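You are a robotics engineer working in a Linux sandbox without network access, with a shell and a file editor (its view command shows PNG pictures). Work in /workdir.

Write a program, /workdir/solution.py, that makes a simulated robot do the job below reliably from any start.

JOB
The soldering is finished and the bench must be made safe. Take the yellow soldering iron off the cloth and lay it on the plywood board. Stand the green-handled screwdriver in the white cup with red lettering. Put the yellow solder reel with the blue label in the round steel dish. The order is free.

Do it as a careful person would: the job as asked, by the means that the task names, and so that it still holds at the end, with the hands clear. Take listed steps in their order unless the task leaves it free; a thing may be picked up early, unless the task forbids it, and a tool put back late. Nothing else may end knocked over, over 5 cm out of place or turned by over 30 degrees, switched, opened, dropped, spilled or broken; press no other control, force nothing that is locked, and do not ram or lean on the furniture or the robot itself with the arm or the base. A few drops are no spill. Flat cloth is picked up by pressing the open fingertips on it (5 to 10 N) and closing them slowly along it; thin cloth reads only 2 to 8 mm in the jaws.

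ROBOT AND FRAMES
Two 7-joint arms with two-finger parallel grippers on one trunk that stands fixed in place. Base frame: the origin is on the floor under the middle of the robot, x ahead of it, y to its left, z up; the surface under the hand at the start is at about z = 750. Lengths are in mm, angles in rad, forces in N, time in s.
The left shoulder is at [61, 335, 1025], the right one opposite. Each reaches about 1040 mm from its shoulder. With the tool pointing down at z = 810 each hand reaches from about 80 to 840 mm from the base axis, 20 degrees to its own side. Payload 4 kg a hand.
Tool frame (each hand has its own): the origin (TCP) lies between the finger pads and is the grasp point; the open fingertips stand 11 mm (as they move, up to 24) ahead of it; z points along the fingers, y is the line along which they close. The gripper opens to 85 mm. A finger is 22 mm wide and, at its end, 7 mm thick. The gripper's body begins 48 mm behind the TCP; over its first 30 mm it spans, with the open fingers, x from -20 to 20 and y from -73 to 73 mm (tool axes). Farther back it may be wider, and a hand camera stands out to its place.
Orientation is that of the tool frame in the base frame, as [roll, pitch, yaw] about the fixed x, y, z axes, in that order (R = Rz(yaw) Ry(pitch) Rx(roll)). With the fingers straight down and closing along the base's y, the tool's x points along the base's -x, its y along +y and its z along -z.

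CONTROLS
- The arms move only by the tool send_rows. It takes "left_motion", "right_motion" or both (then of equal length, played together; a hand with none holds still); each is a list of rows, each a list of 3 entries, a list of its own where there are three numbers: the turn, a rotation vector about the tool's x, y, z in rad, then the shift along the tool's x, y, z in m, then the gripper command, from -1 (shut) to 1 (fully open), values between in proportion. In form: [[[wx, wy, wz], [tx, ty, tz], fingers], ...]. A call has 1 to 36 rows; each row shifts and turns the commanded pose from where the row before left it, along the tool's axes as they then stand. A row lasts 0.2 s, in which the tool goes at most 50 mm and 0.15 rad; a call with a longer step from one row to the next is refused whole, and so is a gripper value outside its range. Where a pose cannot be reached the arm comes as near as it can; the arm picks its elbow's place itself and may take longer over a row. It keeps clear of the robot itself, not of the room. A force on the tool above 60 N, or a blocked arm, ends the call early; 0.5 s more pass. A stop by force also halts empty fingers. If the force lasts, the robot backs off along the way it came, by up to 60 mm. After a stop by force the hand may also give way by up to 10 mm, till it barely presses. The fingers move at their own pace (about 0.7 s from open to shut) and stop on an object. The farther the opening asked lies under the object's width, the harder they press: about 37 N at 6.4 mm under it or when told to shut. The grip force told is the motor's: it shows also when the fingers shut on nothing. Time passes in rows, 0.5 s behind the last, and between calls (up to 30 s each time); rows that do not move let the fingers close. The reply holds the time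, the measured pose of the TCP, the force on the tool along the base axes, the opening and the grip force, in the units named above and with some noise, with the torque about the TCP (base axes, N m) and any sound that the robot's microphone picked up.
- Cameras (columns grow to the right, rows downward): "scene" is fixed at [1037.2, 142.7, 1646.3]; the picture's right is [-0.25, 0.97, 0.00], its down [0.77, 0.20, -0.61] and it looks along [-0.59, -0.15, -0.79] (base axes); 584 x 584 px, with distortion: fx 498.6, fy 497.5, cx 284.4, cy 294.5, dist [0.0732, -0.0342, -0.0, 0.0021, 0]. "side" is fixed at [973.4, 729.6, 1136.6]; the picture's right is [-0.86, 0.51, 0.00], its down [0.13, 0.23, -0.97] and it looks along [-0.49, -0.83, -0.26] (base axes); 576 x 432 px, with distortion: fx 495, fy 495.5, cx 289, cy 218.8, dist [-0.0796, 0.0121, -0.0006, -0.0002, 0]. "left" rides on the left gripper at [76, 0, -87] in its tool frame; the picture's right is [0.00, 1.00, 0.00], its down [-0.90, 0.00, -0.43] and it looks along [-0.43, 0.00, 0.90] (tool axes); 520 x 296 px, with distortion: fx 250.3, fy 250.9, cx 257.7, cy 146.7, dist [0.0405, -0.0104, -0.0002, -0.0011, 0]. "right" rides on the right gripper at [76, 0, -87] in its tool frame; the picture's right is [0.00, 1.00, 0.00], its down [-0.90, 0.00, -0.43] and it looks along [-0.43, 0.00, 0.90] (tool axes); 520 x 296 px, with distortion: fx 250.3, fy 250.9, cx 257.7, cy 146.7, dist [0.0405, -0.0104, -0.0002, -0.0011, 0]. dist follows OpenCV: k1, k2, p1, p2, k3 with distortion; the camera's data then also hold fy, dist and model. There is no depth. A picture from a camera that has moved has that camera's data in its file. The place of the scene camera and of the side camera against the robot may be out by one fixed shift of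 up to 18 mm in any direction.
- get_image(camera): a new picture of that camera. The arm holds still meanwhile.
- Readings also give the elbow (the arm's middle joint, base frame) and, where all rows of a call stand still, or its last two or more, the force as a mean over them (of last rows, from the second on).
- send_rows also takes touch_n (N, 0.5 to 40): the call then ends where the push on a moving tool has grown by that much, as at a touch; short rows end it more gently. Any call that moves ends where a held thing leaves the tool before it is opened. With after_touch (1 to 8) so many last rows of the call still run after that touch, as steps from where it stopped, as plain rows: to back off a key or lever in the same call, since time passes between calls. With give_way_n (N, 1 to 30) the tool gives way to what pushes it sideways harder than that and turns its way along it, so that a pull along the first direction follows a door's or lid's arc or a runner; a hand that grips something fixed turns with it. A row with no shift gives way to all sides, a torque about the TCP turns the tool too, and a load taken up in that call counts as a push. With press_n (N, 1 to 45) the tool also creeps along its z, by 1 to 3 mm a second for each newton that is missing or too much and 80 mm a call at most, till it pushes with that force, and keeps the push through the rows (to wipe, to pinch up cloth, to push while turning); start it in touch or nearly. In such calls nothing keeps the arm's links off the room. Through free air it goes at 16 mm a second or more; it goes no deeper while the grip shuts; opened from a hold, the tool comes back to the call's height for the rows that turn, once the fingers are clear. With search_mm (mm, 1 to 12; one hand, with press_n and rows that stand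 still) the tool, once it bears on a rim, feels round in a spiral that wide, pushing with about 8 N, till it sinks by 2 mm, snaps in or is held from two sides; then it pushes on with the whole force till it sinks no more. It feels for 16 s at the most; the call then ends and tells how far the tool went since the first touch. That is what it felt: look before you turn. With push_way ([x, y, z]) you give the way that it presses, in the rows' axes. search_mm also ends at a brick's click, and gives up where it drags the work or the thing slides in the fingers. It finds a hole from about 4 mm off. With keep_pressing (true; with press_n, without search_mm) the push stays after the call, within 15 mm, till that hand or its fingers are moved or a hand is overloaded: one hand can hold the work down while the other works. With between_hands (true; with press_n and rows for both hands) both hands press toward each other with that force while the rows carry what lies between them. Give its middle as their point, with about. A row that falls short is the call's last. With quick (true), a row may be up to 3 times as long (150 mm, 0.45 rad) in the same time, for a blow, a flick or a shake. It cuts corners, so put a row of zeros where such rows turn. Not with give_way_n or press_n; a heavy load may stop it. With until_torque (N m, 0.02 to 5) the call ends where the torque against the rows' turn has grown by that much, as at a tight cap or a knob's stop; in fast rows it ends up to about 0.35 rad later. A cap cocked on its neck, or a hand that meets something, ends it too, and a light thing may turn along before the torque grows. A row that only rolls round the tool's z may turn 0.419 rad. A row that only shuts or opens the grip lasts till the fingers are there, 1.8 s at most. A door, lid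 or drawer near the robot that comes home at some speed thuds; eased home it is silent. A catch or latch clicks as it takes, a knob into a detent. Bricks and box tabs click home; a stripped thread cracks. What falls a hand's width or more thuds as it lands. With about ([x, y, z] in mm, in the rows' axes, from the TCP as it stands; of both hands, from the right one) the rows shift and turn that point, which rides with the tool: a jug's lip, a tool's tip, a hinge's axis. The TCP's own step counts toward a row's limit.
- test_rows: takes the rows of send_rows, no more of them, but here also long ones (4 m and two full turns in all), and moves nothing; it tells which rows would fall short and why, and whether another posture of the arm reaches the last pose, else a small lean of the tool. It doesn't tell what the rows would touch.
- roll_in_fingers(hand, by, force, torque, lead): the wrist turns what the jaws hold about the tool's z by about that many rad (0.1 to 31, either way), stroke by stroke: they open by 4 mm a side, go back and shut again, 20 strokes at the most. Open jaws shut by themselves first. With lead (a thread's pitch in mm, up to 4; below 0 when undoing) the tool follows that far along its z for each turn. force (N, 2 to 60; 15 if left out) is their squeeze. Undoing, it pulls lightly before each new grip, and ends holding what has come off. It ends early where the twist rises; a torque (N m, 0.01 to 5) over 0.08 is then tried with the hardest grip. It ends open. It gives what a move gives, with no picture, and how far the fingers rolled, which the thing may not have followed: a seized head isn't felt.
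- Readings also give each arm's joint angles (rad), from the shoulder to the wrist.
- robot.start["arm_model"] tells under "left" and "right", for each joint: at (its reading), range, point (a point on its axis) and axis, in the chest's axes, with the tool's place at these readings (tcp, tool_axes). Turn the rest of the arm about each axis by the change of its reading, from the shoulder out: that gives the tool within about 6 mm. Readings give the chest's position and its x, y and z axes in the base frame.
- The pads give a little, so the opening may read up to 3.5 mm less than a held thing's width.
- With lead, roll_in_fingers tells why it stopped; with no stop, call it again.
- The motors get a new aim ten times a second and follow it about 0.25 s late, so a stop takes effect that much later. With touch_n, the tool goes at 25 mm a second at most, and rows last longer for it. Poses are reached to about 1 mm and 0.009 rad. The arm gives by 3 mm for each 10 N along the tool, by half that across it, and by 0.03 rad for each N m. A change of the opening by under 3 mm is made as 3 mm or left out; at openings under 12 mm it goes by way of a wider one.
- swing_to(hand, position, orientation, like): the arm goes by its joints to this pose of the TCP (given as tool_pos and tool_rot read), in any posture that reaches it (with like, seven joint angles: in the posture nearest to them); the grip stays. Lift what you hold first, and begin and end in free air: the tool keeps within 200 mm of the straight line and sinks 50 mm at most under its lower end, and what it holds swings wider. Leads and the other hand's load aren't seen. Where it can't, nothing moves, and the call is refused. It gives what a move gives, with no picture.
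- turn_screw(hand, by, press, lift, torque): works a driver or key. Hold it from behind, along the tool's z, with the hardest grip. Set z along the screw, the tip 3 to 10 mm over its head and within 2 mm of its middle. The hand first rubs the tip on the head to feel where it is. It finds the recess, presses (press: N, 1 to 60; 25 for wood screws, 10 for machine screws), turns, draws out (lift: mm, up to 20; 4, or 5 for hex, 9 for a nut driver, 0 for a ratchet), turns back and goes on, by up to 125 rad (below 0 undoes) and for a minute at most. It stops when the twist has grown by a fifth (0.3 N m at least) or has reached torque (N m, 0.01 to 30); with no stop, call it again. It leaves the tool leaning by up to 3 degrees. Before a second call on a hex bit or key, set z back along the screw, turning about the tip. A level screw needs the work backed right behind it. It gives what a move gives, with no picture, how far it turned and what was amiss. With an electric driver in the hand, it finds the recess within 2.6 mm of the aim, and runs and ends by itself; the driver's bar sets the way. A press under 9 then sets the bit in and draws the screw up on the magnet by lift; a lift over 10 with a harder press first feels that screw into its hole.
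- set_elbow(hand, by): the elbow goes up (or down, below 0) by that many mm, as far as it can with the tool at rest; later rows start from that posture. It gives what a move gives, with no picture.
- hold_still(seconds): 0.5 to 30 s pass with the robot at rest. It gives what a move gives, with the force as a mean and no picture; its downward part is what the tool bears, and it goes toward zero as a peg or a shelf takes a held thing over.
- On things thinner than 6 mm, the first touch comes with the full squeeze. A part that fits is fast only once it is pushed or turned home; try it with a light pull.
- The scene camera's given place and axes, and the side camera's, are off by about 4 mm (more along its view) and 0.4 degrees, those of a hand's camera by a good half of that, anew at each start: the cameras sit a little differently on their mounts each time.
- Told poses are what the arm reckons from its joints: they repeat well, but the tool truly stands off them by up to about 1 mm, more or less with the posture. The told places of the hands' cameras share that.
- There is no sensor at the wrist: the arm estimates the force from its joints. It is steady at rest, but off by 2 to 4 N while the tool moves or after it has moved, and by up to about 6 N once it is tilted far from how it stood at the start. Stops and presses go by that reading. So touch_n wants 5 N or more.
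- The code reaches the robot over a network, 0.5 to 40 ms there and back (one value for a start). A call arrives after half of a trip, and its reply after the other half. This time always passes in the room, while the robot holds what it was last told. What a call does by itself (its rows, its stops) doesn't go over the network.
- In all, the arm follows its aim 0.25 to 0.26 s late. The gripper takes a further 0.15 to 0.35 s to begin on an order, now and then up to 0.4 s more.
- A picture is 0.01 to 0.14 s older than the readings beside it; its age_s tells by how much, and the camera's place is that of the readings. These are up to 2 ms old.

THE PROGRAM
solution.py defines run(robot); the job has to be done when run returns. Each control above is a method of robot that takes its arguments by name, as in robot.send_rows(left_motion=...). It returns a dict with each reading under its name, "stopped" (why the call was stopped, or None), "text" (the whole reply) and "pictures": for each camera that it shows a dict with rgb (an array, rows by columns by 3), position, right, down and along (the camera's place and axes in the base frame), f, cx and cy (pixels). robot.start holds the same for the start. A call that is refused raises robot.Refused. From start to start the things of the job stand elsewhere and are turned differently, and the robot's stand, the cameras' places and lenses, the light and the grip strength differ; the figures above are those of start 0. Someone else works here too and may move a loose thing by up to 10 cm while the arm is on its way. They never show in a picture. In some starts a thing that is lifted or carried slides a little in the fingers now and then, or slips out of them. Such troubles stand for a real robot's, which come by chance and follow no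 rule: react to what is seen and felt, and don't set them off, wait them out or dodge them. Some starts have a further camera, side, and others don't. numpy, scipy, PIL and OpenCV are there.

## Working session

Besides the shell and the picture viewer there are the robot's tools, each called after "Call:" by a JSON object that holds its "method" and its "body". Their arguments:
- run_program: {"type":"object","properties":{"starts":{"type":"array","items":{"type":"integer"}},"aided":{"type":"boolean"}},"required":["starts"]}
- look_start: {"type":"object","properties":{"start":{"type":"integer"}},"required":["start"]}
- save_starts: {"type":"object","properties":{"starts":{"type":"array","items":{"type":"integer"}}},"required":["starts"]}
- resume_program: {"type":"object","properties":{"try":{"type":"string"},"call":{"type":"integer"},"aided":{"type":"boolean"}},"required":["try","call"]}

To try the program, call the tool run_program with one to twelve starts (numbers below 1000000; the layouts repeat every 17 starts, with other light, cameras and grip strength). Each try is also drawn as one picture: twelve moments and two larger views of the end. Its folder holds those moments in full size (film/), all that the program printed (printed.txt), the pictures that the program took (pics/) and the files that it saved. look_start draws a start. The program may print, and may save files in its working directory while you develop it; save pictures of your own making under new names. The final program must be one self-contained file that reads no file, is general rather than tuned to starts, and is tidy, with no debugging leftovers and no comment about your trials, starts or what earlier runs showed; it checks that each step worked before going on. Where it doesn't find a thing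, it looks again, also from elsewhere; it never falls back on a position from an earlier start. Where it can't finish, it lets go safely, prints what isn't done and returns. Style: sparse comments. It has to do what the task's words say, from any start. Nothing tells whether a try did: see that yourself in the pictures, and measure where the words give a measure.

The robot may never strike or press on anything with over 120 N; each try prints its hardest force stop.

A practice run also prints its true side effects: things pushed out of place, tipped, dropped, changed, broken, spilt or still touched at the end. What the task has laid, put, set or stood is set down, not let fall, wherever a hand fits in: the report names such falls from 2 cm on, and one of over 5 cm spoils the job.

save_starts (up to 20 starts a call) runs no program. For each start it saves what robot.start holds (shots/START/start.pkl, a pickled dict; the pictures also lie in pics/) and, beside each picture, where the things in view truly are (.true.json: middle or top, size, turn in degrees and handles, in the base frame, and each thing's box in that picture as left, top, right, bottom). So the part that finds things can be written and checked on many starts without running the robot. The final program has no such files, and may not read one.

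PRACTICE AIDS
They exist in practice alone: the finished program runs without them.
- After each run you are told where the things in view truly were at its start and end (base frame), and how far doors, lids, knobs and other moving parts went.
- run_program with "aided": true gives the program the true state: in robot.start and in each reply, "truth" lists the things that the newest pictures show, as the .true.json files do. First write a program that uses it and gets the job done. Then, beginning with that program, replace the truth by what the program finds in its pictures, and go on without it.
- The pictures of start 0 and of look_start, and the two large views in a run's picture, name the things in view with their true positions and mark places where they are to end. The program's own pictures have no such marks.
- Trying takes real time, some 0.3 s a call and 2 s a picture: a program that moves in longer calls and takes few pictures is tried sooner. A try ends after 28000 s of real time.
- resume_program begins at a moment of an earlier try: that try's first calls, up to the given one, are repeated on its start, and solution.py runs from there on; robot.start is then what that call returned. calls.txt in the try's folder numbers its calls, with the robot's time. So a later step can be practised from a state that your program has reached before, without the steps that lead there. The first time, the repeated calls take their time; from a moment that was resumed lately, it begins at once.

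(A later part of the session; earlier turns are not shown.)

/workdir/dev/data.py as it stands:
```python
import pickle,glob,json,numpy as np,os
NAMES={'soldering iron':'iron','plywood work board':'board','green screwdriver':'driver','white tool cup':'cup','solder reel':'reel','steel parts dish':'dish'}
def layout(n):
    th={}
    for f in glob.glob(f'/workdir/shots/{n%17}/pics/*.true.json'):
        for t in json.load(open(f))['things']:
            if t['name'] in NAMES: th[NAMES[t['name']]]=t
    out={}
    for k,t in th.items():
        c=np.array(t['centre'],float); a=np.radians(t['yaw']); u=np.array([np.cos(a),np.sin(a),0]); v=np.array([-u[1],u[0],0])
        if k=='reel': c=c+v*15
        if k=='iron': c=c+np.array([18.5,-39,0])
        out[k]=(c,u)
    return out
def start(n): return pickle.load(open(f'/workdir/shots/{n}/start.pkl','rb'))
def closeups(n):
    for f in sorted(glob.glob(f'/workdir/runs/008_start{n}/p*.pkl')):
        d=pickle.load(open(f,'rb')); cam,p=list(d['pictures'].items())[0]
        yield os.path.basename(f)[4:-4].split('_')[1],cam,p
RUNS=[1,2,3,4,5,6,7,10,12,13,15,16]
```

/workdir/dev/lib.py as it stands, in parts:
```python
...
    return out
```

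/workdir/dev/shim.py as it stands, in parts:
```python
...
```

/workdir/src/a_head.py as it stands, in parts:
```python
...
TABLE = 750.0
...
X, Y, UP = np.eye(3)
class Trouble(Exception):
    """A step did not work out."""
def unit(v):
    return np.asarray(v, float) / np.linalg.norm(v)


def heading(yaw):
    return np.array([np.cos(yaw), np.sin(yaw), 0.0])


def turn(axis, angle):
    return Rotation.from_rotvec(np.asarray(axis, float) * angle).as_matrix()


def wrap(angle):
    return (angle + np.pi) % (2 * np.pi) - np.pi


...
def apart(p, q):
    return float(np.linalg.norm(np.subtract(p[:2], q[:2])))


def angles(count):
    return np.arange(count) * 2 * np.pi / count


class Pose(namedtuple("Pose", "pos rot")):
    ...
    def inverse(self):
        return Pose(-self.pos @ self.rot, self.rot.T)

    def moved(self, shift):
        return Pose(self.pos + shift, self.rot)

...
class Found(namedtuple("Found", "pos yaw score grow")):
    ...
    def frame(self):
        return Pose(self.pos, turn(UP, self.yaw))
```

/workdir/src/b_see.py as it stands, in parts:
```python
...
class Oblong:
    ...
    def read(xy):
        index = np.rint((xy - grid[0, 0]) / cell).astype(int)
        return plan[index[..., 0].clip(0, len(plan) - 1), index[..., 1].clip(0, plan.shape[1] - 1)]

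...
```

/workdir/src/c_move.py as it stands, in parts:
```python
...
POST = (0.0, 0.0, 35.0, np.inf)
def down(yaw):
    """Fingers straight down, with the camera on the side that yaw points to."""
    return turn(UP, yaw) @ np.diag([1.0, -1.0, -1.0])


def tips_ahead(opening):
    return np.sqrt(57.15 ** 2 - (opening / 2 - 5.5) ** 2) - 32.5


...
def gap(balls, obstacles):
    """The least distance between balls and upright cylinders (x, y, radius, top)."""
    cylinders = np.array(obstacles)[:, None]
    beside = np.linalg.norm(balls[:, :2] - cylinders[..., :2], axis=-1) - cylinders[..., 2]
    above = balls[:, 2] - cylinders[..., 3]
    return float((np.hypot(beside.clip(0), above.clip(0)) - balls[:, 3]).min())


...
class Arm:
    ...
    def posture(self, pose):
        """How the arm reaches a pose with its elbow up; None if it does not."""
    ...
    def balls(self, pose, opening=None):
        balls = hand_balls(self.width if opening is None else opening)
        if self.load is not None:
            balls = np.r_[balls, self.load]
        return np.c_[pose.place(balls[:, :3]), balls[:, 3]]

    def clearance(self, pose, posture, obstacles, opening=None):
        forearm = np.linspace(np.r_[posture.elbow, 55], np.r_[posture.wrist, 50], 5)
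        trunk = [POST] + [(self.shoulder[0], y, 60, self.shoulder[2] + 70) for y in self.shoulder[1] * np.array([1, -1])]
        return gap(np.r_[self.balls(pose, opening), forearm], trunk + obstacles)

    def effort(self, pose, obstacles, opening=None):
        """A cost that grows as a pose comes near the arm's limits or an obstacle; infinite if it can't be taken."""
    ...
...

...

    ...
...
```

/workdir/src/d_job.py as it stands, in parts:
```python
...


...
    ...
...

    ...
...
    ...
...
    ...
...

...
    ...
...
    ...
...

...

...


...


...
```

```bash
        _, _, _, q4, q5, q6, q7 = np.abs(posture.joints)
        room = self.clearance(pose, posture, obstacles, opening)
        if room < 6 or q5 > 2.0 or q6 < 0.3 or q7 > 2.85:
            return np.inf
        strains = ramp(np.array([q4, q4, q5, q6, q6, q7, room]), np.array([0.7, 2.0, 0.8, 0.8, 1.7, 1.5, 50]),
                       np.array([0.1, 2.5, 2.0, 0.3, 2.0, 2.85, 6]))
        return float((strains ** 2).sum())

    def send(self, rows, **options):
        """Plays rows; tells whether a touch ended them."""
        for first in range(0, len(rows), 36):
            reply = self.robot.send_rows(**{f"{self.side}_motion": rows[first:first + 36]}, **options)
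            self.read(reply)
            stopped = reply["stopped"] or ""
            if self.load is not None and self.width < 6:
                self.load = None
                raise Trouble("it slipped out of the fingers")
            if "as much as was asked" in stopped:
                return True
            if stopped:
                raise Trouble(stopped)
        return False

    def follow(self, poses, **options):
        steps = [before.inverse() @ after for before, after in zip([self.pose] + poses, poses)]
        return self.send([[Rotation.from_matrix(step.rot).as_rotvec().tolist(), (step.pos / 1000).tolist(),
                           self.opening / 42.5 - 1] for step in steps], **options)

    def glide(self, goal, step=15.0):
        self.follow(between(self.pose, goal, step))

    def feel(self, goal, slow_for=15.0):
        """Goes toward a pose, the last part slowly; tells whether a touch stopped it."""
        way = goal.pos - self.pose.pos
        slow_from = goal.moved(-way * min(slow_for / np.linalg.norm(way), 0.9))
        return self.follow(between(self.pose, slow_from, 4.0) + between(slow_from, goal, 1.5), touch_n=6)

    def press(self, force):
        self.follow([self.pose] * 8, press_n=force)

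    def fingers(self, opening):
        self.opening = float(opening)
        self.follow([self.pose])

    def route(self, goal, obstacles, floor):
        """The lowest way up, across and down that keeps the hand and its load over floor and off the obstacles."""
        step = 40.0 if self.load is None else 20.0
        for height in np.arange(min(self.pose.pos[2], goal.pos[2]), TABLE + 400, 20):
            start, end = self.pose.at_least(height), goal.at_least(height)
            for long_way in (False, True):
                across = between(start, end, step, long_way)
                if self.is_free([start] + across, obstacles, floor):
                    return between(self.pose, start, step / 2) + across + between(end, goal, step / 2)
        return None

    def is_free(self, poses, obstacles, floor):
        before = None
        for pose in poses:
            posture, balls = self.posture(pose), self.balls(pose)
            if posture is None or (balls[:, 2] - balls[:, 3]).min() < floor:
                return False
            if before is not None and np.abs(posture.joints - before.joints).max() > 0.6:
                return False
            if self.clearance(pose, posture, obstacles) < 5:
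                return False
            before = posture
        return True

    def is_at(self, goal):
        return np.linalg.norm(self.pose.pos - goal.pos) < 12 and self.pose.angle_to(goal) < 0.08

    def travel(self, goal, obstacles, floor=OVER_ALL):
        way = self.route(goal, obstacles, floor)
        if way:
            self.follow(way)
            if self.is_at(goal):
                return self.raise_elbow()
        high = goal.at_least(self.swing_height())
        self.swing(high if self.posture(high) else goal.back(high.pos[2] - goal.pos[2]))
        self.glide(goal)
        if not self.is_at(goal):
            raise Trouble("the arm did not get there")

    def raise_elbow(self):
        posture = self.posture(self.pose)
        if posture and posture.elbow[2] - self.elbow[2] > 25:
            self.read(self.robot.set_elbow(hand=self.side, by=float(posture.elbow[2] - self.elbow[2])))

    def swing_height(self):
        return OVER_ALL + (90 if self.load is None else 170)

    def swing(self, goal):
        """Rises, then goes by the joints."""
        high = self.pose.at_least(self.swing_height())
        if high.pos[2] > self.pose.pos[2]:
            self.glide(high if self.posture(high) else self.pose.back(high.pos[2] - self.pose.pos[2]), 25.0)
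        posture = self.posture(goal)
        if posture is None:
            raise Trouble("the place is out of reach")
        reply = self.robot.swing_to(hand=self.side, position=goal.pos.tolist(), like=posture.joints.tolist(),
                                    orientation=Rotation.from_matrix(goal.rot).as_euler("xyz").tolist())
        self.read(reply)
        if reply["stopped"]:
            raise Trouble(reply["stopped"])

    def park(self):
        if not self.is_at(self.home):
            self.swing(self.home)


E
cat > src/d_job.py <<'E'
# ---------------------------------------------------------------- the bench

BULK = {"cup": (50, TABLE + 107), "reel": (28, TABLE + 28), "dish": (34, TABLE + 15)}
SWEEP = [(x, y) for x in (330, 560, 790) for y in (-450, -150, 150, 450)]


def cheapest(options):
    """The choice with the least cost among (cost, choice) pairs."""
    cost, choice = min(options, key=lambda option: option[0], default=(np.inf, None))
    if not np.isfinite(cost):
        raise Trouble("no arm has a clear way to it")
    return choice


def looking_at(point, rot, distance):
    return Pose(point - rot @ (CAMERA + distance * SIGHT), rot)


class Bench:
    """Finds things, picks them up and sets them down, with one arm at a time."""

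    def __init__(self, robot):
        self.robot = robot
        self.arms = [Arm(robot, "left"), Arm(robot, "right")]
        self.arm = self.arms[0]
        self.known = {}
        self.overview = []
        self.picked_at = None

    def obstacles(self, *ignored):
        return [(*found.pos[:2], *BULK[name]) for name, found in self.known.items()
                if name in BULK and name not in ignored]

    def use(self, arm):
        if arm is not self.arm:
            self.arm.park()
        self.arm = arm

    def park(self):
        for arm in sorted(self.arms, key=lambda arm: arm is not self.arm):
            arm.park()
            if arm.opening < 85:
                arm.fingers(85)

    def survey(self):
        self.park()
        scene = View(self.robot.get_image(camera="scene")["pictures"]["scene"])
        self.overview = [scene] + [arm.view() for arm in self.arms]

    def likely_places(self, name, views):
        """Where the pictures suggest the thing is, those they agree on first."""
        fits = [fit for view in views for fit in search(view, name, count=3) if fit.score > 0.2]
        fits.sort(key=lambda fit: -sum(other.score ** 2 for other in fits if apart(fit.pos, other.pos) < 50))
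        places = []
        for fit in fits:
            if all(apart(fit.pos, place) > 60 for place in places):
                places.append(fit.pos)
        return places

    def guesses(self, name):
        if name in self.known:
            yield self.known.pop(name).pos
        else:
            yield from self.likely_places(name, self.overview)[:2]
        self.survey()
        yield from self.likely_places(name, self.overview)[:4]
        for x, y in SWEEP:
            yield from self.likely_places(name, [self.look_at(np.array([x, y, TABLE]), 380)])[:1]

    def look_at(self, point, distance, yaws=angles(12), leans=(0.0, 0.25, 0.5, 0.75)):
        """A picture of a point, from a pose that is easy to take; yaws tell on which side the camera may be."""
        options = []
        for arm in self.arms:
            inward = np.cross(UP, unit((arm.shoulder - point) * [1, 1, 0]))
            for pose, lean in ((looking_at(point, turn(inward, lean) @ down(yaw), distance), lean)
                               for yaw in yaws for lean in leans):
                if pose.pos[2] > OVER_ALL + 20:
                    options.append((arm.effort(pose, self.obstacles(), 85) + 3 * lean + 0.3 * (arm is not self.arm)
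                                    + 0.1 * pose.angle_to(arm.pose), (arm, pose)))
        arm, pose = cheapest(options)
        self.use(arm)
        if arm.opening < 85:
            arm.fingers(85)
        arm.travel(pose, self.obstacles())
        return arm.view()

    def inspect(self, name, point, z=None):
        """Goes to look closely; gives the thing (or None) and the picture."""
        for _ in range(2):
            view = self.look_at(point, 350 if name == "board" else 260)
            found = recognise(view, name, point, z=z, leniency=0.15)
            if found is None or (apart(found.pos, point) < 45 and found.score > SHAPES[name].sure):
                return found, view
            point = found.pos
        return None, view

    def locate(self, name):
        for point in self.guesses(name):
            try:
                found, _ = self.inspect(name, point)
            except Trouble:
                continue
            if found:
                self.known[name] = found
                return found
        raise Trouble(f"the {name} was not found")

    def confirm(self, name, tolerance, leniency=0.1):
        """Looks from where the hand is; the thing has to be where it was last seen."""
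        before = self.known[name]
        found = recognise(self.arm.view(), name, before.pos, 110, leniency=leniency)
        if found is None:
            raise Trouble(f"the {name} is no longer in sight")
        self.known[name] = found
        if apart(found.pos, before.pos) > tolerance or abs(wrap(found.yaw - before.yaw)) > 0.25:
            raise Trouble(f"the {name} has moved")
        return found

    def grasp_effort(self, arm, name, grasp, opening):
        pose = self.known[name].frame @ grasp
        return max(arm.effort(pose.back(back), self.obstacles(name), opening) for back in (0, 50, 110))

    def approach(self, arm, name, grasp, opening):
        """Brings the open hand to just short of a grasp, following the thing by sight; gives the grasp's pose."""
        self.use(arm)
        arm.travel((self.known[name].frame @ grasp).back(110), self.obstacles())
        arm.fingers(opening)
        arm.glide((self.confirm(name, 25).frame @ grasp).back(45))
        pose = self.confirm(name, 10).frame @ grasp
        arm.glide(pose.back(32), 8.0)
        return pose

    def shut(self, name, widths, load):
        """Closes the fingers on a thing, given as balls in its own frame; gives the hand's pose in that frame."""
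        arm, thing = self.arm, self.known[name].frame
        arm.fingers(0)
        if not widths[0] < arm.width < widths[1]:
            raise Trouble(f"the fingers missed the {name}")
        held = arm.pose.inverse() @ thing
        held = held.moved(-Y * held.pos[1])
        arm.load = np.c_[held.place(np.array(load)[:, :3]), np.array(load)[:, 3]]
        self.picked_at = arm.pose
        del self.known[name]
        return held.inverse()

    def lower(self, pose, above=10.0, below=10.0):
        """Sets the load down; it has to bear within the given distances from the pose."""
        if not self.arm.feel(pose.moved(-UP * below), above + below):
            raise Trouble("nothing took the load")
        if self.arm.pose.pos[2] > pose.pos[2] + above:
            raise Trouble("the load came down on something")

    def release(self, slack=10.0):
        arm = self.arm
        arm.load = None
        arm.fingers(min(arm.width + slack, 85))
        arm.follow(between(arm.pose, arm.pose.back(30), 8.0) + between(arm.pose.back(30), arm.pose.back(100), 20.0))

    def back_off(self):
        """After trouble: puts a load back where it came from and gets the hand clear."""
        arm = self.arm
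        if arm.load is not None:
            try:
                arm.travel(self.picked_at.moved(UP * 35), self.obstacles(), TABLE + 28)
                arm.feel(self.picked_at.moved(-UP * 8), 25)
            except (Trouble, self.robot.Refused):
                if arm.load is not None:
                    arm.feel(arm.pose.moved(UP * (TABLE - arm.pose.pos[2])))
        if arm.pose.pos[2] < OVER_ALL:
            self.release(10.0 if arm.opening == 0 else 0.0)


# ---------------------------------------------------------------- the iron

IRON_MIDDLE = np.array([39.0, 18.0, 0.0])
IRON_BALLS = [(x, 0, 0, 12) for x in range(-60, 151, 30)]
IRON_ON_BOARD = TABLE + 30


def iron_grasps():
    """Across the front of the handle, leaning about its axis as far as reach demands."""
    for lean in np.radians(np.arange(-40, 41, 2)):
        for yaw in (0, np.pi):
            grasp = Pose(19 * X, turn(X, lean) @ down(yaw)).back(tips_ahead(22) - 7)
            yield 2 * abs(lean) + (0.6 if yaw == 0 else 0), grasp


def lay_iron(bench):
    board = bench.locate("board")
    bench.locate("iron")
    arm, grasp = cheapest((cost + bench.grasp_effort(arm, "iron", grasp, 42), (arm, grasp))
                          for arm in bench.arms for cost, grasp in iron_grasps())
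    pose = bench.approach(arm, "iron", grasp, 42)
    if not arm.feel(pose.back(-12), 30) or (pose.inverse() @ arm.pose).pos[2] < -16:
        raise Trouble("the fingers did not come down beside the handle")
    # Narrower fingers reach deeper when the hand leans, so it presses again before it shuts.
    arm.press(10)
    arm.fingers(27)
    arm.press(10)
    yaw = bench.known["iron"].yaw
    grasp = bench.shut("iron", (17, 27), IRON_BALLS)
    arm.glide(arm.pose.back(12).moved(UP * 12), 5.0)

    def on_board():
        spin = turn(UP, yaw + wrap(2 * (board.yaw - yaw)) / 2)
        return Pose(np.r_[board.pos[:2], IRON_ON_BOARD] - spin @ IRON_MIDDLE, spin) @ grasp

    arm.travel(on_board().moved(UP * 25), bench.obstacles(), TABLE + 35)
    bench.lower(on_board(), 14, 12)
    bench.release()


def iron_is_on_board(bench):
    board = bench.locate("board")
    iron = recognise(bench.arm.view(), "iron", board.pos, z=IRON_ON_BOARD, leniency=0.15)
    if iron is None:
        return False
    ends = (board.frame.inverse() @ iron.frame).place([-54 * X, 153 * X])
    return bool((np.abs(ends[:, :2]) < [133, 45]).all())


# ---------------------------------------------------------------- the reel

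REEL_IN_DISH = TABLE + 28


def put_reel(bench):
    dish = bench.locate("dish")
    bench.locate("reel")
    # The fingertips stay high enough on the reel to clear the rim of the dish.
    grasps = [Pose(UP * (tips_ahead(51) - 11), down(yaw)) for yaw in angles(24)]

    def drop_off(arm, rot):
        poses = [Pose(np.r_[dish.pos[:2], REEL_IN_DISH], np.eye(3)) @ grasp for grasp in grasps]
        return min(((max(arm.effort(p, bench.obstacles("dish", "reel"), 66) for p in (pose, short_of(pose, 70, 45)))
                     + 0.15 * pose.angle_to(Pose(pose.pos, rot)), pose.rot) for pose in poses), key=lambda o: o[0])

    def short_of(pose, distance, height):
        return pose.moved(UP * height - distance * pose.rot[:, 0])

    picks = [min(((bench.grasp_effort(arm, "reel", grasp, 76) + 0.1 * grasp.angle_to(arm.pose), grasp)
                  for grasp in grasps), key=lambda o: o[0]) for arm in bench.arms]
    arm, grasp = cheapest((cost + drop_off(arm, grasp.rot)[0] + 0.3 * (arm is not bench.arm), (arm, grasp))
                          for arm, (cost, grasp) in zip(bench.arms, picks))
    pose = bench.approach(arm, "reel", grasp, 76)
    if arm.feel(pose):
        raise Trouble("the fingers met something on the way down")
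    bench.confirm("reel", 8)
    height = bench.shut("reel", (42, 56), [(0, 0, 0, 26)]).pos[2]
    arm.glide(arm.pose.moved(UP * 35), 8.0)
    for _ in range(4):
        pose = Pose(np.r_[dish.pos[:2], REEL_IN_DISH + height], drop_off(arm, arm.pose.rot)[1])
        arm.travel(short_of(pose, 70, 45), bench.obstacles(), TABLE + 28)
        dish = bench.known["dish"] = recognise(arm.view(), "dish", dish.pos, leniency=0.1) or dish
        pose = Pose(np.r_[dish.pos[:2], pose.pos[2]], pose.rot)
        if apart(short_of(pose, 70, 45).pos, arm.pose.pos) > 25:
            continue
        arm.glide(short_of(pose, 48, 30))
        view = arm.view()
        again = recognise(view, "dish", dish.pos, 30, leniency=0.1)
        reel = recognise(view, "reel", arm.pose.pos, 25, z=arm.pose.pos[2] - height, leniency=0.2)
        if again and reel and apart(again.pos, dish.pos) < 5:
            pose = Pose(np.r_[(arm.pose.pos + again.pos - reel.pos)[:2], pose.pos[2]], arm.pose.rot)
            arm.glide(pose.moved(UP * 22), 10.0)
            bench.lower(pose, 8, 8)
            bench.release(12)
            return
    raise Trouble("the dish could not be lined up")


def reel_is_in_dish(bench):
    reel, view = bench.inspect("reel", np.r_[bench.known["dish"].pos[:2], REEL_IN_DISH], REEL_IN_DISH)
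    dish = reel and recognise(view, "dish", reel.pos, 15, leniency=0.35)
    return bool(dish) and apart(dish.pos, reel.pos) < 6


# ---------------------------------------------------------------- the screwdriver

CAP, BLADE = -33.0 * X, 79.0 * X
SCREWDRIVER_BALLS = [(x, 0, 0, 8) for x in (-25, 0, 25, 50, 75)]
CUP_FLOOR = TABLE + 3
STAND_LEAN = np.radians(12)


def tilted_grasp(tilt):
    """Near the cap, with the fingers pointing toward the blade, so that they can follow it into the cup."""
    rot = turn(Y, -tilt) @ down(0)
    return Pose(CAP + 16 * X - 7 * UP - rot @ [-11, 0, tips_ahead(15)], rot)


def standing(cup, yaw):
    """The screwdriver's frame when it stands in the cup, leaning away from yaw with its cap close to the wall."""
    rot = turn(UP, yaw) @ turn(Y, np.pi / 2 + STAND_LEAN) @ turn(X, 0)
    return Pose(np.r_[cup.pos[:2], CUP_FLOOR] + 10 * heading(yaw) - rot @ BLADE, rot)


def take_screwdriver(bench, arm, grasp):
    pose = bench.approach(arm, "screwdriver", grasp, 36)
    if not arm.feel(pose.back(-10), 22) or (pose.inverse() @ arm.pose).pos[2] < -9:
        raise Trouble("the fingers did not come down beside the handle")
    bench.confirm("screwdriver", 8)
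    grasp = bench.shut("screwdriver", (10, 19), SCREWDRIVER_BALLS)
    arm.glide(arm.pose.moved(UP * 35), 8.0)
    return grasp


def stand_screwdriver(bench):
    cup = bench.locate("cup")
    bench.locate("screwdriver")

    def inserts(arm, grasp):
        for yaw in angles(24):
            pose = standing(cup, yaw) @ grasp
            yield max(arm.effort(p, bench.obstacles("cup"), 24) for p in (pose, pose.moved(UP * 130), standoff(pose))), yaw

    def standoff(pose):
        return pose.moved(UP * 130 - 75 * unit(pose.rot[:, 2] * [1, 1, 0]))

    grasp = tilted_grasp(np.radians(30))
    arm = cheapest((bench.grasp_effort(arm, "screwdriver", grasp, 36) + min(inserts(arm, grasp))[0], arm)
                   for arm in bench.arms)
    grasp = take_screwdriver(bench, arm, grasp)
    for _ in range(4):
        yaw = cheapest(inserts(arm, grasp))
        arm.travel(standoff(standing(cup, yaw) @ grasp), bench.obstacles(), TABLE + 28)
        found = recognise(arm.view(), "cup", cup.pos, leniency=0.2)
        if found is None:
            raise Trouble("the cup is no longer in sight")
        before, cup = cup, found
        bench.known["cup"] = cup
        if apart(cup.pos, before.pos) > 20:
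            continue
        arm.glide((standing(cup, yaw) @ grasp).moved(UP * 130))
        found = recognise(arm.view(), "cup", cup.pos, leniency=0.2)
        if found is None or apart(found.pos, cup.pos) > 12:
            continue
        if arm.feel((standing(cup, yaw) @ grasp).moved(UP * 50), 1):
            raise Trouble("the blade met the cup")
        found = recognise(arm.view(), "cup", cup.pos, 20, leniency=0.2)
        bench.lower(standing(cup, yaw) @ grasp, 12, 12)
        bench.release(7)
        return
    raise Trouble("the cup could not be lined up")


def screwdriver_is_in_cup(bench):
    point = bench.known["cup"].pos
    view = bench.arm.view()
    for yaw in angles(4)[:3].tolist() + [None]:
        cup = recognise(view, "cup", point, leniency=0.2)
        if cup and view.share("green", cup.pos + np.concatenate([np.c_[circle(4 * r) * r, np.zeros(4 * r)]
                                                                 for r in range(2, 44, 2)])) > 0.012:
            return True
        if yaw is not None:
            view = bench.look_at(point, 260, yaws=yaw + np.array([-0.5, 0, 0.5]))
    return False


# ---------------------------------------------------------------- the job

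STEPS = [
    ("lay the soldering iron on the plywood board", lay_iron, iron_is_on_board),
    ("put the solder reel in the steel dish", put_reel, reel_is_in_dish),
    ("stand the screwdriver in the cup", stand_screwdriver, screwdriver_is_in_cup),
]


def attempt(bench, action, *args):
    """The action's result; None after trouble, with the hand empty and clear again."""
    try:
        return action(bench, *args)
    except (Trouble, bench.robot.Refused) as trouble:
        print(f"{action.__name__}: {trouble}")
        if action is not Bench.back_off:
            attempt(bench, Bench.back_off)
        return None


def run(robot):
    bench = Bench(robot)
    attempt(bench, Bench.survey)
    attempt(bench, Bench.locate, "cup")
    left_undone = []
    for words, do, is_done in STEPS:
        for _ in range(5):
            attempt(bench, do)
            if attempt(bench, is_done):
                break
        else:
            left_undone.append(words)
    attempt(bench, Bench.park)
    print("Not done: " + "; ".join(left_undone) if left_undone else "All three things are in their places.")
E
cat > dev/shim.py <<'E'


# ---- development logging
import time as _time, pickle as _pickle, traceback as _tb
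np.set_printoptions(precision=1, suppress=True, linewidth=220)
_log = open("log.txt", "w"); _state = {"clock": 0, "n": 0, "views": []}
def _say(*a): print(f"{_state['clock']:6.1f}", *a, file=_log, flush=True)
class _Robot:
    def __init__(s, r): s.r = r; s.start = r.start; s.Refused = r.Refused
    def __getattr__(s, name):
        def call(**kw):
            _state["n"] += 1
            rep = getattr(s.r, name)(**kw)
            _state["clock"] = rep.get("clock", _state["clock"])
            if name == "get_image":
                _state["pic"] = (_state["n"], kw["camera"], rep["pictures"][kw["camera"]], rep.get("truth"))
                tr = {t["name"]: t for t in rep.get("truth") or []}
                _say(f"#{_state['n']} pic", kw["camera"], *[f"{k.split()[-1]}{tr[k]['centre']}@{tr[k]['yaw']:.0f}t{tr[k]['tilt']}" for k in ('soldering iron','green screwdriver','white tool cup','solder reel','steel parts dish') if k in tr])
            else:
                h = kw.get("hand") or ("left" if "left_motion" in kw else "right")
                _say(f"#{_state['n']}", name, h, len(kw.get(h + "_motion", [])), {k: v for k, v in kw.items() if k in ("touch_n", "press_n", "by")} or "", np.array(rep[h + "_tool_pos"]), "F", np.array(rep[h + "_ft_force"]), "w", rep[h + "_width"], "q", " ".join(f"{q:.2f}" for q in rep[h + "_joint angles"]), (rep["stopped"] or "")[:90])
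            return rep
        return call
_view = Arm.view
def _v(self):
    v = _view(self); v.tag = _state["n"]
    _state["views"].append(dict(n=_state["n"], side=self.side, pic=_state["pic"][2], truth=_state["pic"][3], pos=self.pose.pos, rot=self.pose.rot, width=self.width, asks=[]))
    v.rec = _state["views"][-1]
    return v
Arm.view = _v
_search = search
def search(view, name, near=None, within=140.0, z=None, count=1):
    t = _time.process_time(); out = _search(view, name, near, within, z, count)
    if hasattr(view, "rec"): view.rec["asks"].append((name, None if near is None else np.array(near), within, z, [tuple(f) for f in out]))
    _say("   see", getattr(view, "tag", "fixed"), name, *[f"{f.pos[:2]}@{np.degrees(f.yaw):.0f} s{f.score:.2f} g{f.grow:.1f}" for f in out], f"({_time.process_time()-t:.1f}s)")
    return out
_attempt = attempt
def attempt(bench, action, *args):
    _say("==", action.__name__, *args); out = _attempt(bench, action, *args); _say("== ->", action.__name__, out); return out
_print = print
def print(*a, **k):
    if "file" not in k: _say("PRINT", *a)
    _print(*a, **k)
_run = run
def run(robot):
    try: _run(_Robot(robot))
    except Exception: _say(_tb.format_exc()); raise
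    finally:
        for v in _state["views"]: v["pic"] = dict(v["pic"])
        _pickle.dump(_state["views"], open("views.pkl", "wb"))
E
cat > build.sh <<'E'
#!/bin/sh
cd /workdir
cat src/*.py > solution.py
[ "$1" = final ] || cat dev/shim.py >> solution.py
python3 -m py_compile solution.py
E
chmod +x build.sh; ./build.sh
cat > dev/lib.py <<'E'
import sys,glob; sys.path.insert(0,'/workdir/dev')
from data import *
exec(''.join(open(f).read() for f in sorted(glob.glob('/workdir/src/*.py'))))
np.set_printoptions(precision=2,suppress=True,linewidth=200)
class FakeRobot:
    class Refused(Exception): pass
    def __init__(s,n): s.start=start(n)
def knowns(n):
    L=layout(n); out={}
    for k,nm in (('iron','iron'),('board','board'),('driver','screwdriver'),('cup','cup'),('dish','dish'),('reel','reel')):
        c,u=L[k]; yaw=np.arctan2(u[1],u[0]) if k in('iron','board','driver') else 0.
        if k=='driver': c=c-22.75*u
        out[nm]=Found(np.r_[c[:2],SHAPES[nm].z],yaw,1,0)
    return out
E
python3 - <<'E'
import sys; sys.path.insert(0,'dev')
from lib import *
import base
b=Bench(FakeRobot(0))
for a in b.arms:
    print(a.shoulder,a.upper,a.fore,a.hand,a.limits)
    p=Pose(np.array([400,100.,900]),turn(unit([1,2,0]),0.4)@down(1.0))
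    print(a.posture(p).joints, base.ik(a.side,p.pos,p.rot), a.posture(a.home).joints)
g=tilted_grasp(np.radians(30)); print(g.inverse().place([CAP,BLADE]), g.rot)
s=standing(Found(np.array([0,0,855.]),0,1,0),0.); print(s.place([CAP,BLADE]), (s@g))
for n in range(17):
    b.known=knowns(n); K=b.known
    r=[]
    for a in b.arms:
        c,gr=min(((cost+b.grasp_effort(a,'iron',gr,42),gr) for cost,gr in iron_grasps()),key=lambda o:o[0])
        r.append(f"iron {c:.2f} lean {np.degrees(np.arccos(-gr.rot[2,2])):.0f} x{gr.rot[0,0]:.0f}" if np.isfinite(c) else 'iron -')
    print(n,r,'sd',[round(b.grasp_effort(a,'screwdriver',g,36),2) for a in b.arms])
E
```

```text
[  60.7  335.3 1024.7] 420.7735970804252 314.35007555271875 309.50006462034867 [3.05 2.2  3.05 2.53 3.05 2.04 3.05]
[ 0.57  0.68  0.    1.44 -0.04  1.41 -1.56] [ 0.57  0.68  0.    1.44 -0.04  1.41 -1.56] [-0.49 -0.02  0.    1.67  0.    1.49 -1.08]
[  62.7 -334.7 1024.7] 420.77293163890664 314.5050873992343 309.50016155084637 [3.05 2.2  3.05 2.53 3.05 2.04 3.05]
[ 0.71  0.8   0.    1.21 -0.38  1.31  0.42] [ 0.71  0.8  -0.    1.2  -0.38  1.32  0.42] [-0.5  -0.02  0.    1.68 -0.    1.49 -1.07]
[[-21.36   0.    10.55]
 [ 75.64   0.    66.55]] [[ 0.87  0.    0.5 ]
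 [ 0.   -1.    0.  ]
 [ 0.5   0.   -0.87]]
[[ 33.29   0.   862.55]
 [ 10.     0.   753.  ]] Pose(pos=array([ 49.92,   0.  , 845.5 ]), rot=array([[ 0.31,  0.  , -0.95],
       [ 0.  , -1.  ,  0.  ],
       [-0.95,  0.  , -0.31]]))
0 ['iron 1.13 lean 30 x-1', 'iron 1.96 lean 38 x-1'] sd [inf, 0.7]
1 ['iron 0.67 lean 18 x-1', 'iron 1.86 lean 34 x-1'] sd [inf, inf]
2 ['iron 0.57 lean 16 x-1', 'iron 2.53 lean 40 x-1'] sd [inf, inf]
3 ['iron 0.67 lean 18 x-1', 'iron 1.86 lean 34 x-1'] sd [inf, inf]
4 ['iron 0.67 lean 18 x-1', 'iron 1.86 lean 34 x-1'] sd [inf, inf]
5 ['iron 0.57 lean 16 x-1', 'iron 2.53 lean 40 x-1'] sd [0.99, 0.51]
6 ['iron 0.67 lean 18 x-1', 'iron 1.86 lean 34 x-1'] sd [inf, inf]
7 ['iron 0.67 lean 18 x-1', 'iron 1.86 lean 34 x-1'] sd [inf, inf]
8 ['iron 0.67 lean 18 x-1', 'iron 1.86 lean 34 x-1'] sd [inf, 1.16]
9 ['iron 0.57 lean 16 x-1', 'iron 2.53 lean 40 x-1'] sd [0.1, 0.92]
10 ['iron 1.00 lean 28 x-1', 'iron -'] sd [inf, 0.74]
11 ['iron 0.67 lean 18 x-1', 'iron 1.86 lean 34 x-1'] sd [2.01, 1.36]
12 ['iron 0.57 lean 16 x-1', 'iron 2.53 lean 40 x-1'] sd [inf, 1.97]
13 ['iron 0.57 lean 16 x-1', 'iron 2.53 lean 40 x-1'] sd [inf, inf]
14 ['iron 0.67 lean 18 x-1', 'iron 1.86 lean 34 x-1'] sd [0.83, 0.63]
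15 ['iron 1.13 lean 30 x-1', 'iron 1.96 lean 38 x-1'] sd [0.65, inf]
16 ['iron 0.67 lean 18 x-1', 'iron 1.86 lean 34 x-1'] sd [inf, inf]
```

```bash
cd /workdir; python3 - <<'E'
s=open('src/d_job.py').read()
s=s.replace("turn(Y, np.pi / 2 + STAND_LEAN) @ turn(X, 0)","turn(Y, np.pi / 2 - STAND_LEAN)").replace("CUP_FLOOR] + 10 * heading(yaw)","CUP_FLOOR] - 10 * heading(yaw)")
open('src/d_job.py','w').write(s)
E
python3 - <<'E'
import sys; sys.path.insert(0,'dev')
from lib import *
b=Bench(FakeRobot(0))
g=tilted_grasp(np.radians(30))
for n in range(17):
    b.known=knowns(n); K=b.known
    for a in b.arms:
        r=[]
        for back in (0,110):
            p=(K['screwdriver'].frame@g).back(back); P=a.posture(p)
            if P is None: r.append(f"none d={np.linalg.norm(p.back(309.5).pos-a.shoulder):.0f}"); continue
            bl=a.balls(p,36); fore=np.linspace(np.r_[P.elbow,55],np.r_[P.wrist,50],5)
            r.append(f"{P.joints[3:]} cup{gap(bl,b.obstacles()):.0f} post{gap(bl,[POST]):.0f}/{gap(fore,[POST]):.0f} all{a.clearance(p,P,b.obstacles(),36):.0f}")
        print(n,a.side[0],*r)
E
```

```text
0 l none d=832 none d=892
0 r [ 1.33 -0.34  1.26  2.63] cup82 post450/413 all82 [ 1.07 -0.3   1.57  2.58] cup166 post504/418 all166
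1 l none d=257 [ 2.45 -1.05  0.61  2.38] cup146 post194/250 all129
1 r [ 1.37  0.08  1.32 -3.03] cup124 post166/102 all102 [ 1.06  0.07  1.66 -3.01] cup146 post194/96 all96
2 l none d=168 none d=163
2 r [ 1.56  0.47  1.07 -2.52] cup105 post138/20 all20 [ 1.37  0.4   1.35 -2.45] cup163 post136/-1 all-1
3 l [ 1.1   0.32  1.4  -2.6 ] cup-3 post252/105 all-3 [ 0.77  0.3   1.73 -2.54] cup15 post262/87 all15
3 r none d=240 none d=240
4 l [ 1.02  0.19  1.5  -2.81] cup-20 post281/157 all-20 [ 0.6   0.19  1.88 -2.76] cup-3 post307/151 all-3
4 r [ 2.23 -1.39  0.52  2.69] cup-20 post281/308 all-20 [ 2.2  -0.87  0.71  2.24] cup-3 post307/291 all-3
5 l [ 1.72  0.27  1.08 -2.84] cup54 post281/208 all54 [ 1.48  0.22  1.4  -2.79] cup57 post285/187 all57
5 r [ 1.8  -1.08  0.53  2.04] cup54 post281/219 all54 [ 1.83 -0.82  0.69  1.84] cup57 post285/225 all57
6 l [ 1.49 -0.15  1.24  2.95] cup50 post355/341 all50 [ 1.21 -0.13  1.57  2.92] cup117 post405/340 all117
6 r [ 0.68 -0.38  1.58  2.37] cup50 post355/269 all50 none d=741
7 l [ 1.24 -0.59  1.07  2.1 ] cup-22 post297/212 all-22 [ 1.13 -0.52  1.3   2.04] cup-4 post325/227 all-4
7 r none d=447 none d=515
8 l [ 1.5  -0.11  1.24  3.  ] cup16 post225/215 all16 [ 1.22 -0.09  1.57  2.98] cup31 post267/216 all31
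8 r [ 1.8  -0.69  0.84  2.44] cup16 post225/252 all16 [ 1.68 -0.54  1.1   2.32] cup31 post267/259 all31
9 l [ 1.37 -0.71  0.86  1.93] cup89 post388/282 all89 [ 1.34 -0.61  1.05  1.86] cup126 post406/287 all126
9 r [ 1.33  0.23  1.31 -2.79] cup89 post388/278 all89 [ 1.03  0.21  1.64 -2.75] cup126 post406/263 all126
10 l [ 1.2   0.08  1.42 -3.01] cup35 post276/190 all35 [ 0.83  0.08  1.78 -2.99] cup75 post304/186 all75
10 r [ 2.01 -0.98  0.64  2.46] cup35 post276/289 all35 [ 1.94 -0.7   0.88  2.23] cup75 post304/285 all75
11 l [ 2.29 -1.57  0.5   2.78] cup49 post293/318 all49 [ 2.27 -0.95  0.65  2.25] cup100 post314/294 all100
11 r [ 0.94  0.25  1.52 -2.7 ] cup49 post293/150 all49 [ 0.49  0.25  1.92 -2.64] cup100 post314/141 all100
12 l [ 0.17  0.39  1.86 -2.29] cup47 post378/161 all47 none d=780
12 r [ 2.26 -1.6   0.48  2.73] cup47 post378/368 all47 [ 2.25 -0.99  0.62  2.2 ] cup85 post387/325 all85
13 l none d=478 none d=545
13 r [ 1.93 -1.04  0.61  2.3 ] cup-2 post208/208 all-2 [ 1.9  -0.76  0.81  2.08] cup9 post234/221 all9
14 l [ 1.72 -1.11  0.37  1.72] cup58 post323/226 all58 [ 1.82 -0.84  0.49  1.49] cup80 post321/221 all80
14 r [ 1.69  0.5   1.   -2.57] cup58 post323/222 all58 [ 1.51  0.4   1.28 -2.49] cup80 post321/188 all80
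15 l [ 0.95 -0.35  1.46  2.51] cup53 post408/343 all53 [ 0.58 -0.34  1.81  2.43] cup110 post460/361 all110
15 r [ 0.7  -0.15  1.7   2.87] cup53 post408/326 all53 none d=754
16 l none d=198 none d=196
16 r [ 1.74  0.55  0.94 -2.53] cup120 post85/6 all6 [ 1.57  0.44  1.23 -2.44] cup190 post93/-25 all-25
```

```bash
cd /workdir; python3 - <<'E'
s=open('src/d_job.py').read()
s=s.replace("yield 2 * abs(lean) +","yield 5 * abs(lean) +")
i=s.index('def take_screwdriver'); j=s.index('    for _ in range(4):\n        yaw = cheapest')
s=s[:i]+'''def take_screwdriver(bench, arm, grasp):
    pose = bench.approach(arm, "screwdriver", grasp, 36)
    if not arm.feel(pose.back(-10), 22) or (pose.inverse() @ arm.pose).pos[2] < -9:
        raise Trouble("the fingers did not come down beside the handle")
    bench.confirm("screwdriver", 8)
    grasp = bench.shut("screwdriver", (10, 19), SCREWDRIVER_BALLS)
    arm.glide(arm.pose.moved(UP * 35), 8.0)
    return grasp


def turn_screwdriver(bench, ease):
    """Lays the screwdriver down again so that ease, a cost of its frame, is low."""
    lying = bench.known["screwdriver"]
    grasps = [Pose(-7 * UP, turn(Y, lean) @ down(yaw)).back(tips_ahead(15)).moved(UP * 11 * abs(lean))
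              for lean in (-0.3, 0.0, 0.3) for yaw in (0, np.pi)]
    arm, grasp = cheapest((bench.grasp_effort(arm, lying.frame, grasp, 36) + 2 * abs(grasp.rot[0, 2]), (arm, grasp))
                          for arm in bench.arms for grasp in grasps)
    shifts = [np.zeros(3)] + [70 * heading(yaw) for yaw in angles(6)]

    def cost(found):
        balls = np.c_[found.frame.place(np.array(SCREWDRIVER_BALLS)[:, :3]), np.array(SCREWDRIVER_BALLS)[:, 3]]
        if gap(balls, bench.obstacles() + [POST]) < 25 or not min(lying.pos[0], 290) <= found.pos[0] <= max(lying.pos[0], 440):
            return np.inf
        return (bench.grasp_effort(arm, found.frame, grasp, 36) + ease(found.frame)
                + 0.1 * abs(wrap(found.yaw - lying.yaw)) + 0.005 * apart(found.pos, lying.pos))

    places = [lying._replace(pos=lying.pos + shift, yaw=wrap(yaw)) for shift in shifts for yaw in angles(18)]
    place = cheapest((cost(found), found) for found in places)
    pose = place.frame @ take_screwdriver(bench, arm, grasp)
    arm.travel(pose.moved(UP * 30), bench.obstacles(), TABLE + 25)
    bench.lower(pose, 12, 10)
    bench.release(14)
    bench.known["screwdriver"] = place


def stand_screwdriver(bench):
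    cup = bench.locate("cup")
    bench.locate("screwdriver")

    def inserts(arm, grasp):
        for yaw in angles(24):
            pose = standing(cup, yaw) @ grasp
            yield max(arm.effort(p, bench.obstacles("cup"), 24) for p in (pose, pose.moved(UP * 130), standoff(pose))), yaw

    def standoff(pose):
        return pose.moved(UP * 130 - 75 * unit(pose.rot[:, 2] * [1, 1, 0]))

    grasp = tilted_grasp(np.radians(30))
    insert_effort = {arm: min(inserts(arm, grasp))[0] for arm in bench.arms}

    def by_arm(frame):
        return [(bench.grasp_effort(arm, frame, grasp, 36) + insert_effort[arm], arm) for arm in bench.arms]

    def ease(frame):
        return min(cost for cost, _ in by_arm(frame))

    if ease(bench.known["screwdriver"].frame) > 1.3:
        turn_screwdriver(bench, ease)
        bench.locate("screwdriver")
    arm = cheapest(by_arm(bench.known["screwdriver"].frame))
    grasp = take_screwdriver(bench, arm, grasp)
'''+s[j:]
s=s.replace('''    def grasp_effort(self, arm, name, grasp, opening):
        pose = self.known[name].frame @ grasp
        return max(arm.effort(pose.back(back), self.obstacles(name), opening) for back in (0, 50, 110))
''','''    def grasp_effort(self, arm, frame, grasp, opening):
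        others = [body for body in self.obstacles() if apart(body, frame.pos) > 12]
        return max(arm.effort((frame @ grasp).back(back), others, opening) for back in (0, 50, 110))
''')
s=s.replace('''    bench.locate("iron")
    arm, grasp = cheapest((cost + bench.grasp_effort(arm, "iron", grasp, 42)''','''    iron = bench.locate("iron")
    arm, grasp = cheapest((cost + bench.grasp_effort(arm, iron.frame, grasp, 42)''')
s=s.replace('''    bench.locate("reel")
    # The''','''    reel = bench.locate("reel")
    # The''').replace('bench.grasp_effort(arm, "reel", grasp, 76)','bench.grasp_effort(arm, reel.frame, grasp, 76)')
open('src/d_job.py','w').write(s)
E
./build.sh
```

```text
(no output)
```

Call:
{"method": "run_program", "body": {"starts": [1], "aided": true}}

```text
start 1: the program crashed; ended at 402 s after 259 calls; force stops 0; side effects: main switch was changed; picture: runs/009_start1/film.png
truly, at the start (base frame, mm): soldering iron middle [804.0, 115.0, 762.0], turned 90.0 degrees; plywood work board middle [644.0, 30.0, 761.0], turned 90.0 degrees; green screwdriver middle [232.0, 4.0, 756.0], turned -103.0 degrees; white tool cup middle [344.0, -154.0, 803.0], turned -129.0 degrees; solder reel middle [447.0, 337.0, 763.0], turned 11.0 degrees; steel parts dish middle [392.0, 195.0, 757.0], turned 95.0 degrees; red glue box middle [625.0, 410.0, 810.0], turned 95.0 degrees; red screwdriver middle [525.0, 225.0, 756.0], turned 160.0 degrees; steel tweezers middle [514.0, -110.0, 754.0], turned 93.0 degrees; tweezers leg middle [520.0, -120.0, 754.0], turned to -0.0 degrees (shut 0.0, open 5.0); red tool kit box middle [640.0, 402.0, 771.0], turned 84.0 degrees; dark phone mid-frame middle [300.0, 450.0, 753.0], turned 90.0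 degrees; black board brush middle [505.0, 65.0, 758.0], turned 87.0 degrees; white usb cable middle [674.0, 440.0, 754.0]; iron stand middle [733.0, -153.0, 792.0], turned 90.0 degrees
truly, at the end (base frame, mm): soldering iron middle [642.0, 29.0, 778.0], turned 93.0 degrees; plywood work board middle [644.0, 30.0, 761.0], turned 90.0 degrees; green screwdriver middle [232.0, 4.0, 756.0], turned -103.0 degrees; white tool cup middle [344.0, -154.0, 803.0], turned -129.0 degrees; solder reel middle [397.0, 182.0, 768.0], turned 14.0 degrees; steel parts dish middle [393.0, 196.0, 757.0], turned 95.0 degrees; phone battery middle [726.0, 56.0, 754.0], turned 87.0 degrees; small green sensor board middle [722.0, 112.0, 757.0], turned 100.0 degrees; opened white phone middle [728.0, 84.0, 753.0], turned 86.0 degrees; far board screw middle [706.0, 144.0, 756.0], turned to 0.0 degrees (shut 0.0, open 360.0); blue main board middle [735.0, -70.0, 751.0], turned 62.0 degrees; black antenna board middle [809.0, -69.0, 751.0], turned 93.0 degrees; black board brush middle [505.0, 65.0, 758.0], turned 87.0 degrees; iron stand middle [733.0, -153.0, 792.0], turned 90.0 degrees; brass wool middle [739.0, -153.0, 764.0], turned 90.0 degrees; red screwdriver middle [525.0, 225.0, 756.0], turned 160.0 degrees
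truly, parts that move: tweezers leg turns from 0 (shut) to 5 (open) degrees: -0 at the start, -0 to -0 on the way, -0 at the end; speaker power key slides from 0 (shut) to 1 (open) mm: -0 at the start, -0 to -0 on the way, -0 at the end; near board screw turns from 0 (shut) to 360 (open) degrees: 0 at the start, 0 to 0 on the way, 0 at the end; far board screw turns from 0 (shut) to 360 (open) degrees: 0 at the start, 0 to 0 on the way, 0 at the end; red main switch turns from -12 (shut) to 12 (open) degrees: 12 at the start, -12 to 12 on the way, -12 at the end; right socket switch turns from -12 (shut) to 12 (open) degrees: -12 at the start, -12 to -12 on the way, -12 at the end; speaker minus key slides from 0 (shut) to 1 (open) mm: -0 at the start, -0 to -0 on the way, -0 at the end; speaker plus key slides from 0 (shut) to 1 (open) mm: -0 at the start, -0 to -0 on the way, -0 at the end
lay_iron: the iron has moved
lay_iron: the iron has moved
lay_iron: it slipped out of the fingers
lay_iron: the iron has moved
put_reel: the reel has moved
put_reel: the dish was not found
Traceback (most recent call last):
  File "solution.py", line 984, in run
    try: _run(_Robot(robot))
         ~~~~^^^^^^^^^^^^^^^
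  File "solution.py", line 933, in run
    if attempt(bench, is_done):
       ~~~~~~~^^^^^^^^^^^^^^^^
  File "solution.py", line 977, in attempt
    _say("==", action.__name__, *args); out = _attempt(bench, action, *args); _say("== ->", action.__name__, out); return out
                                              ~~~~~~~~^^^^^^^^^^^^^^^^^^^^^^
  File "solution.py", line 917, in attempt
    return action(bench, *args)
  File "solution.py", line 783, in reel_is_in_dish
    reel, view = bench.inspect("reel", np.r_[bench.known["dish"].pos[:2], REEL_IN_DISH], REEL_IN_DISH)
                                             ~~~~~~~~~~~^^^^^^^^
KeyError: 'dish'
```

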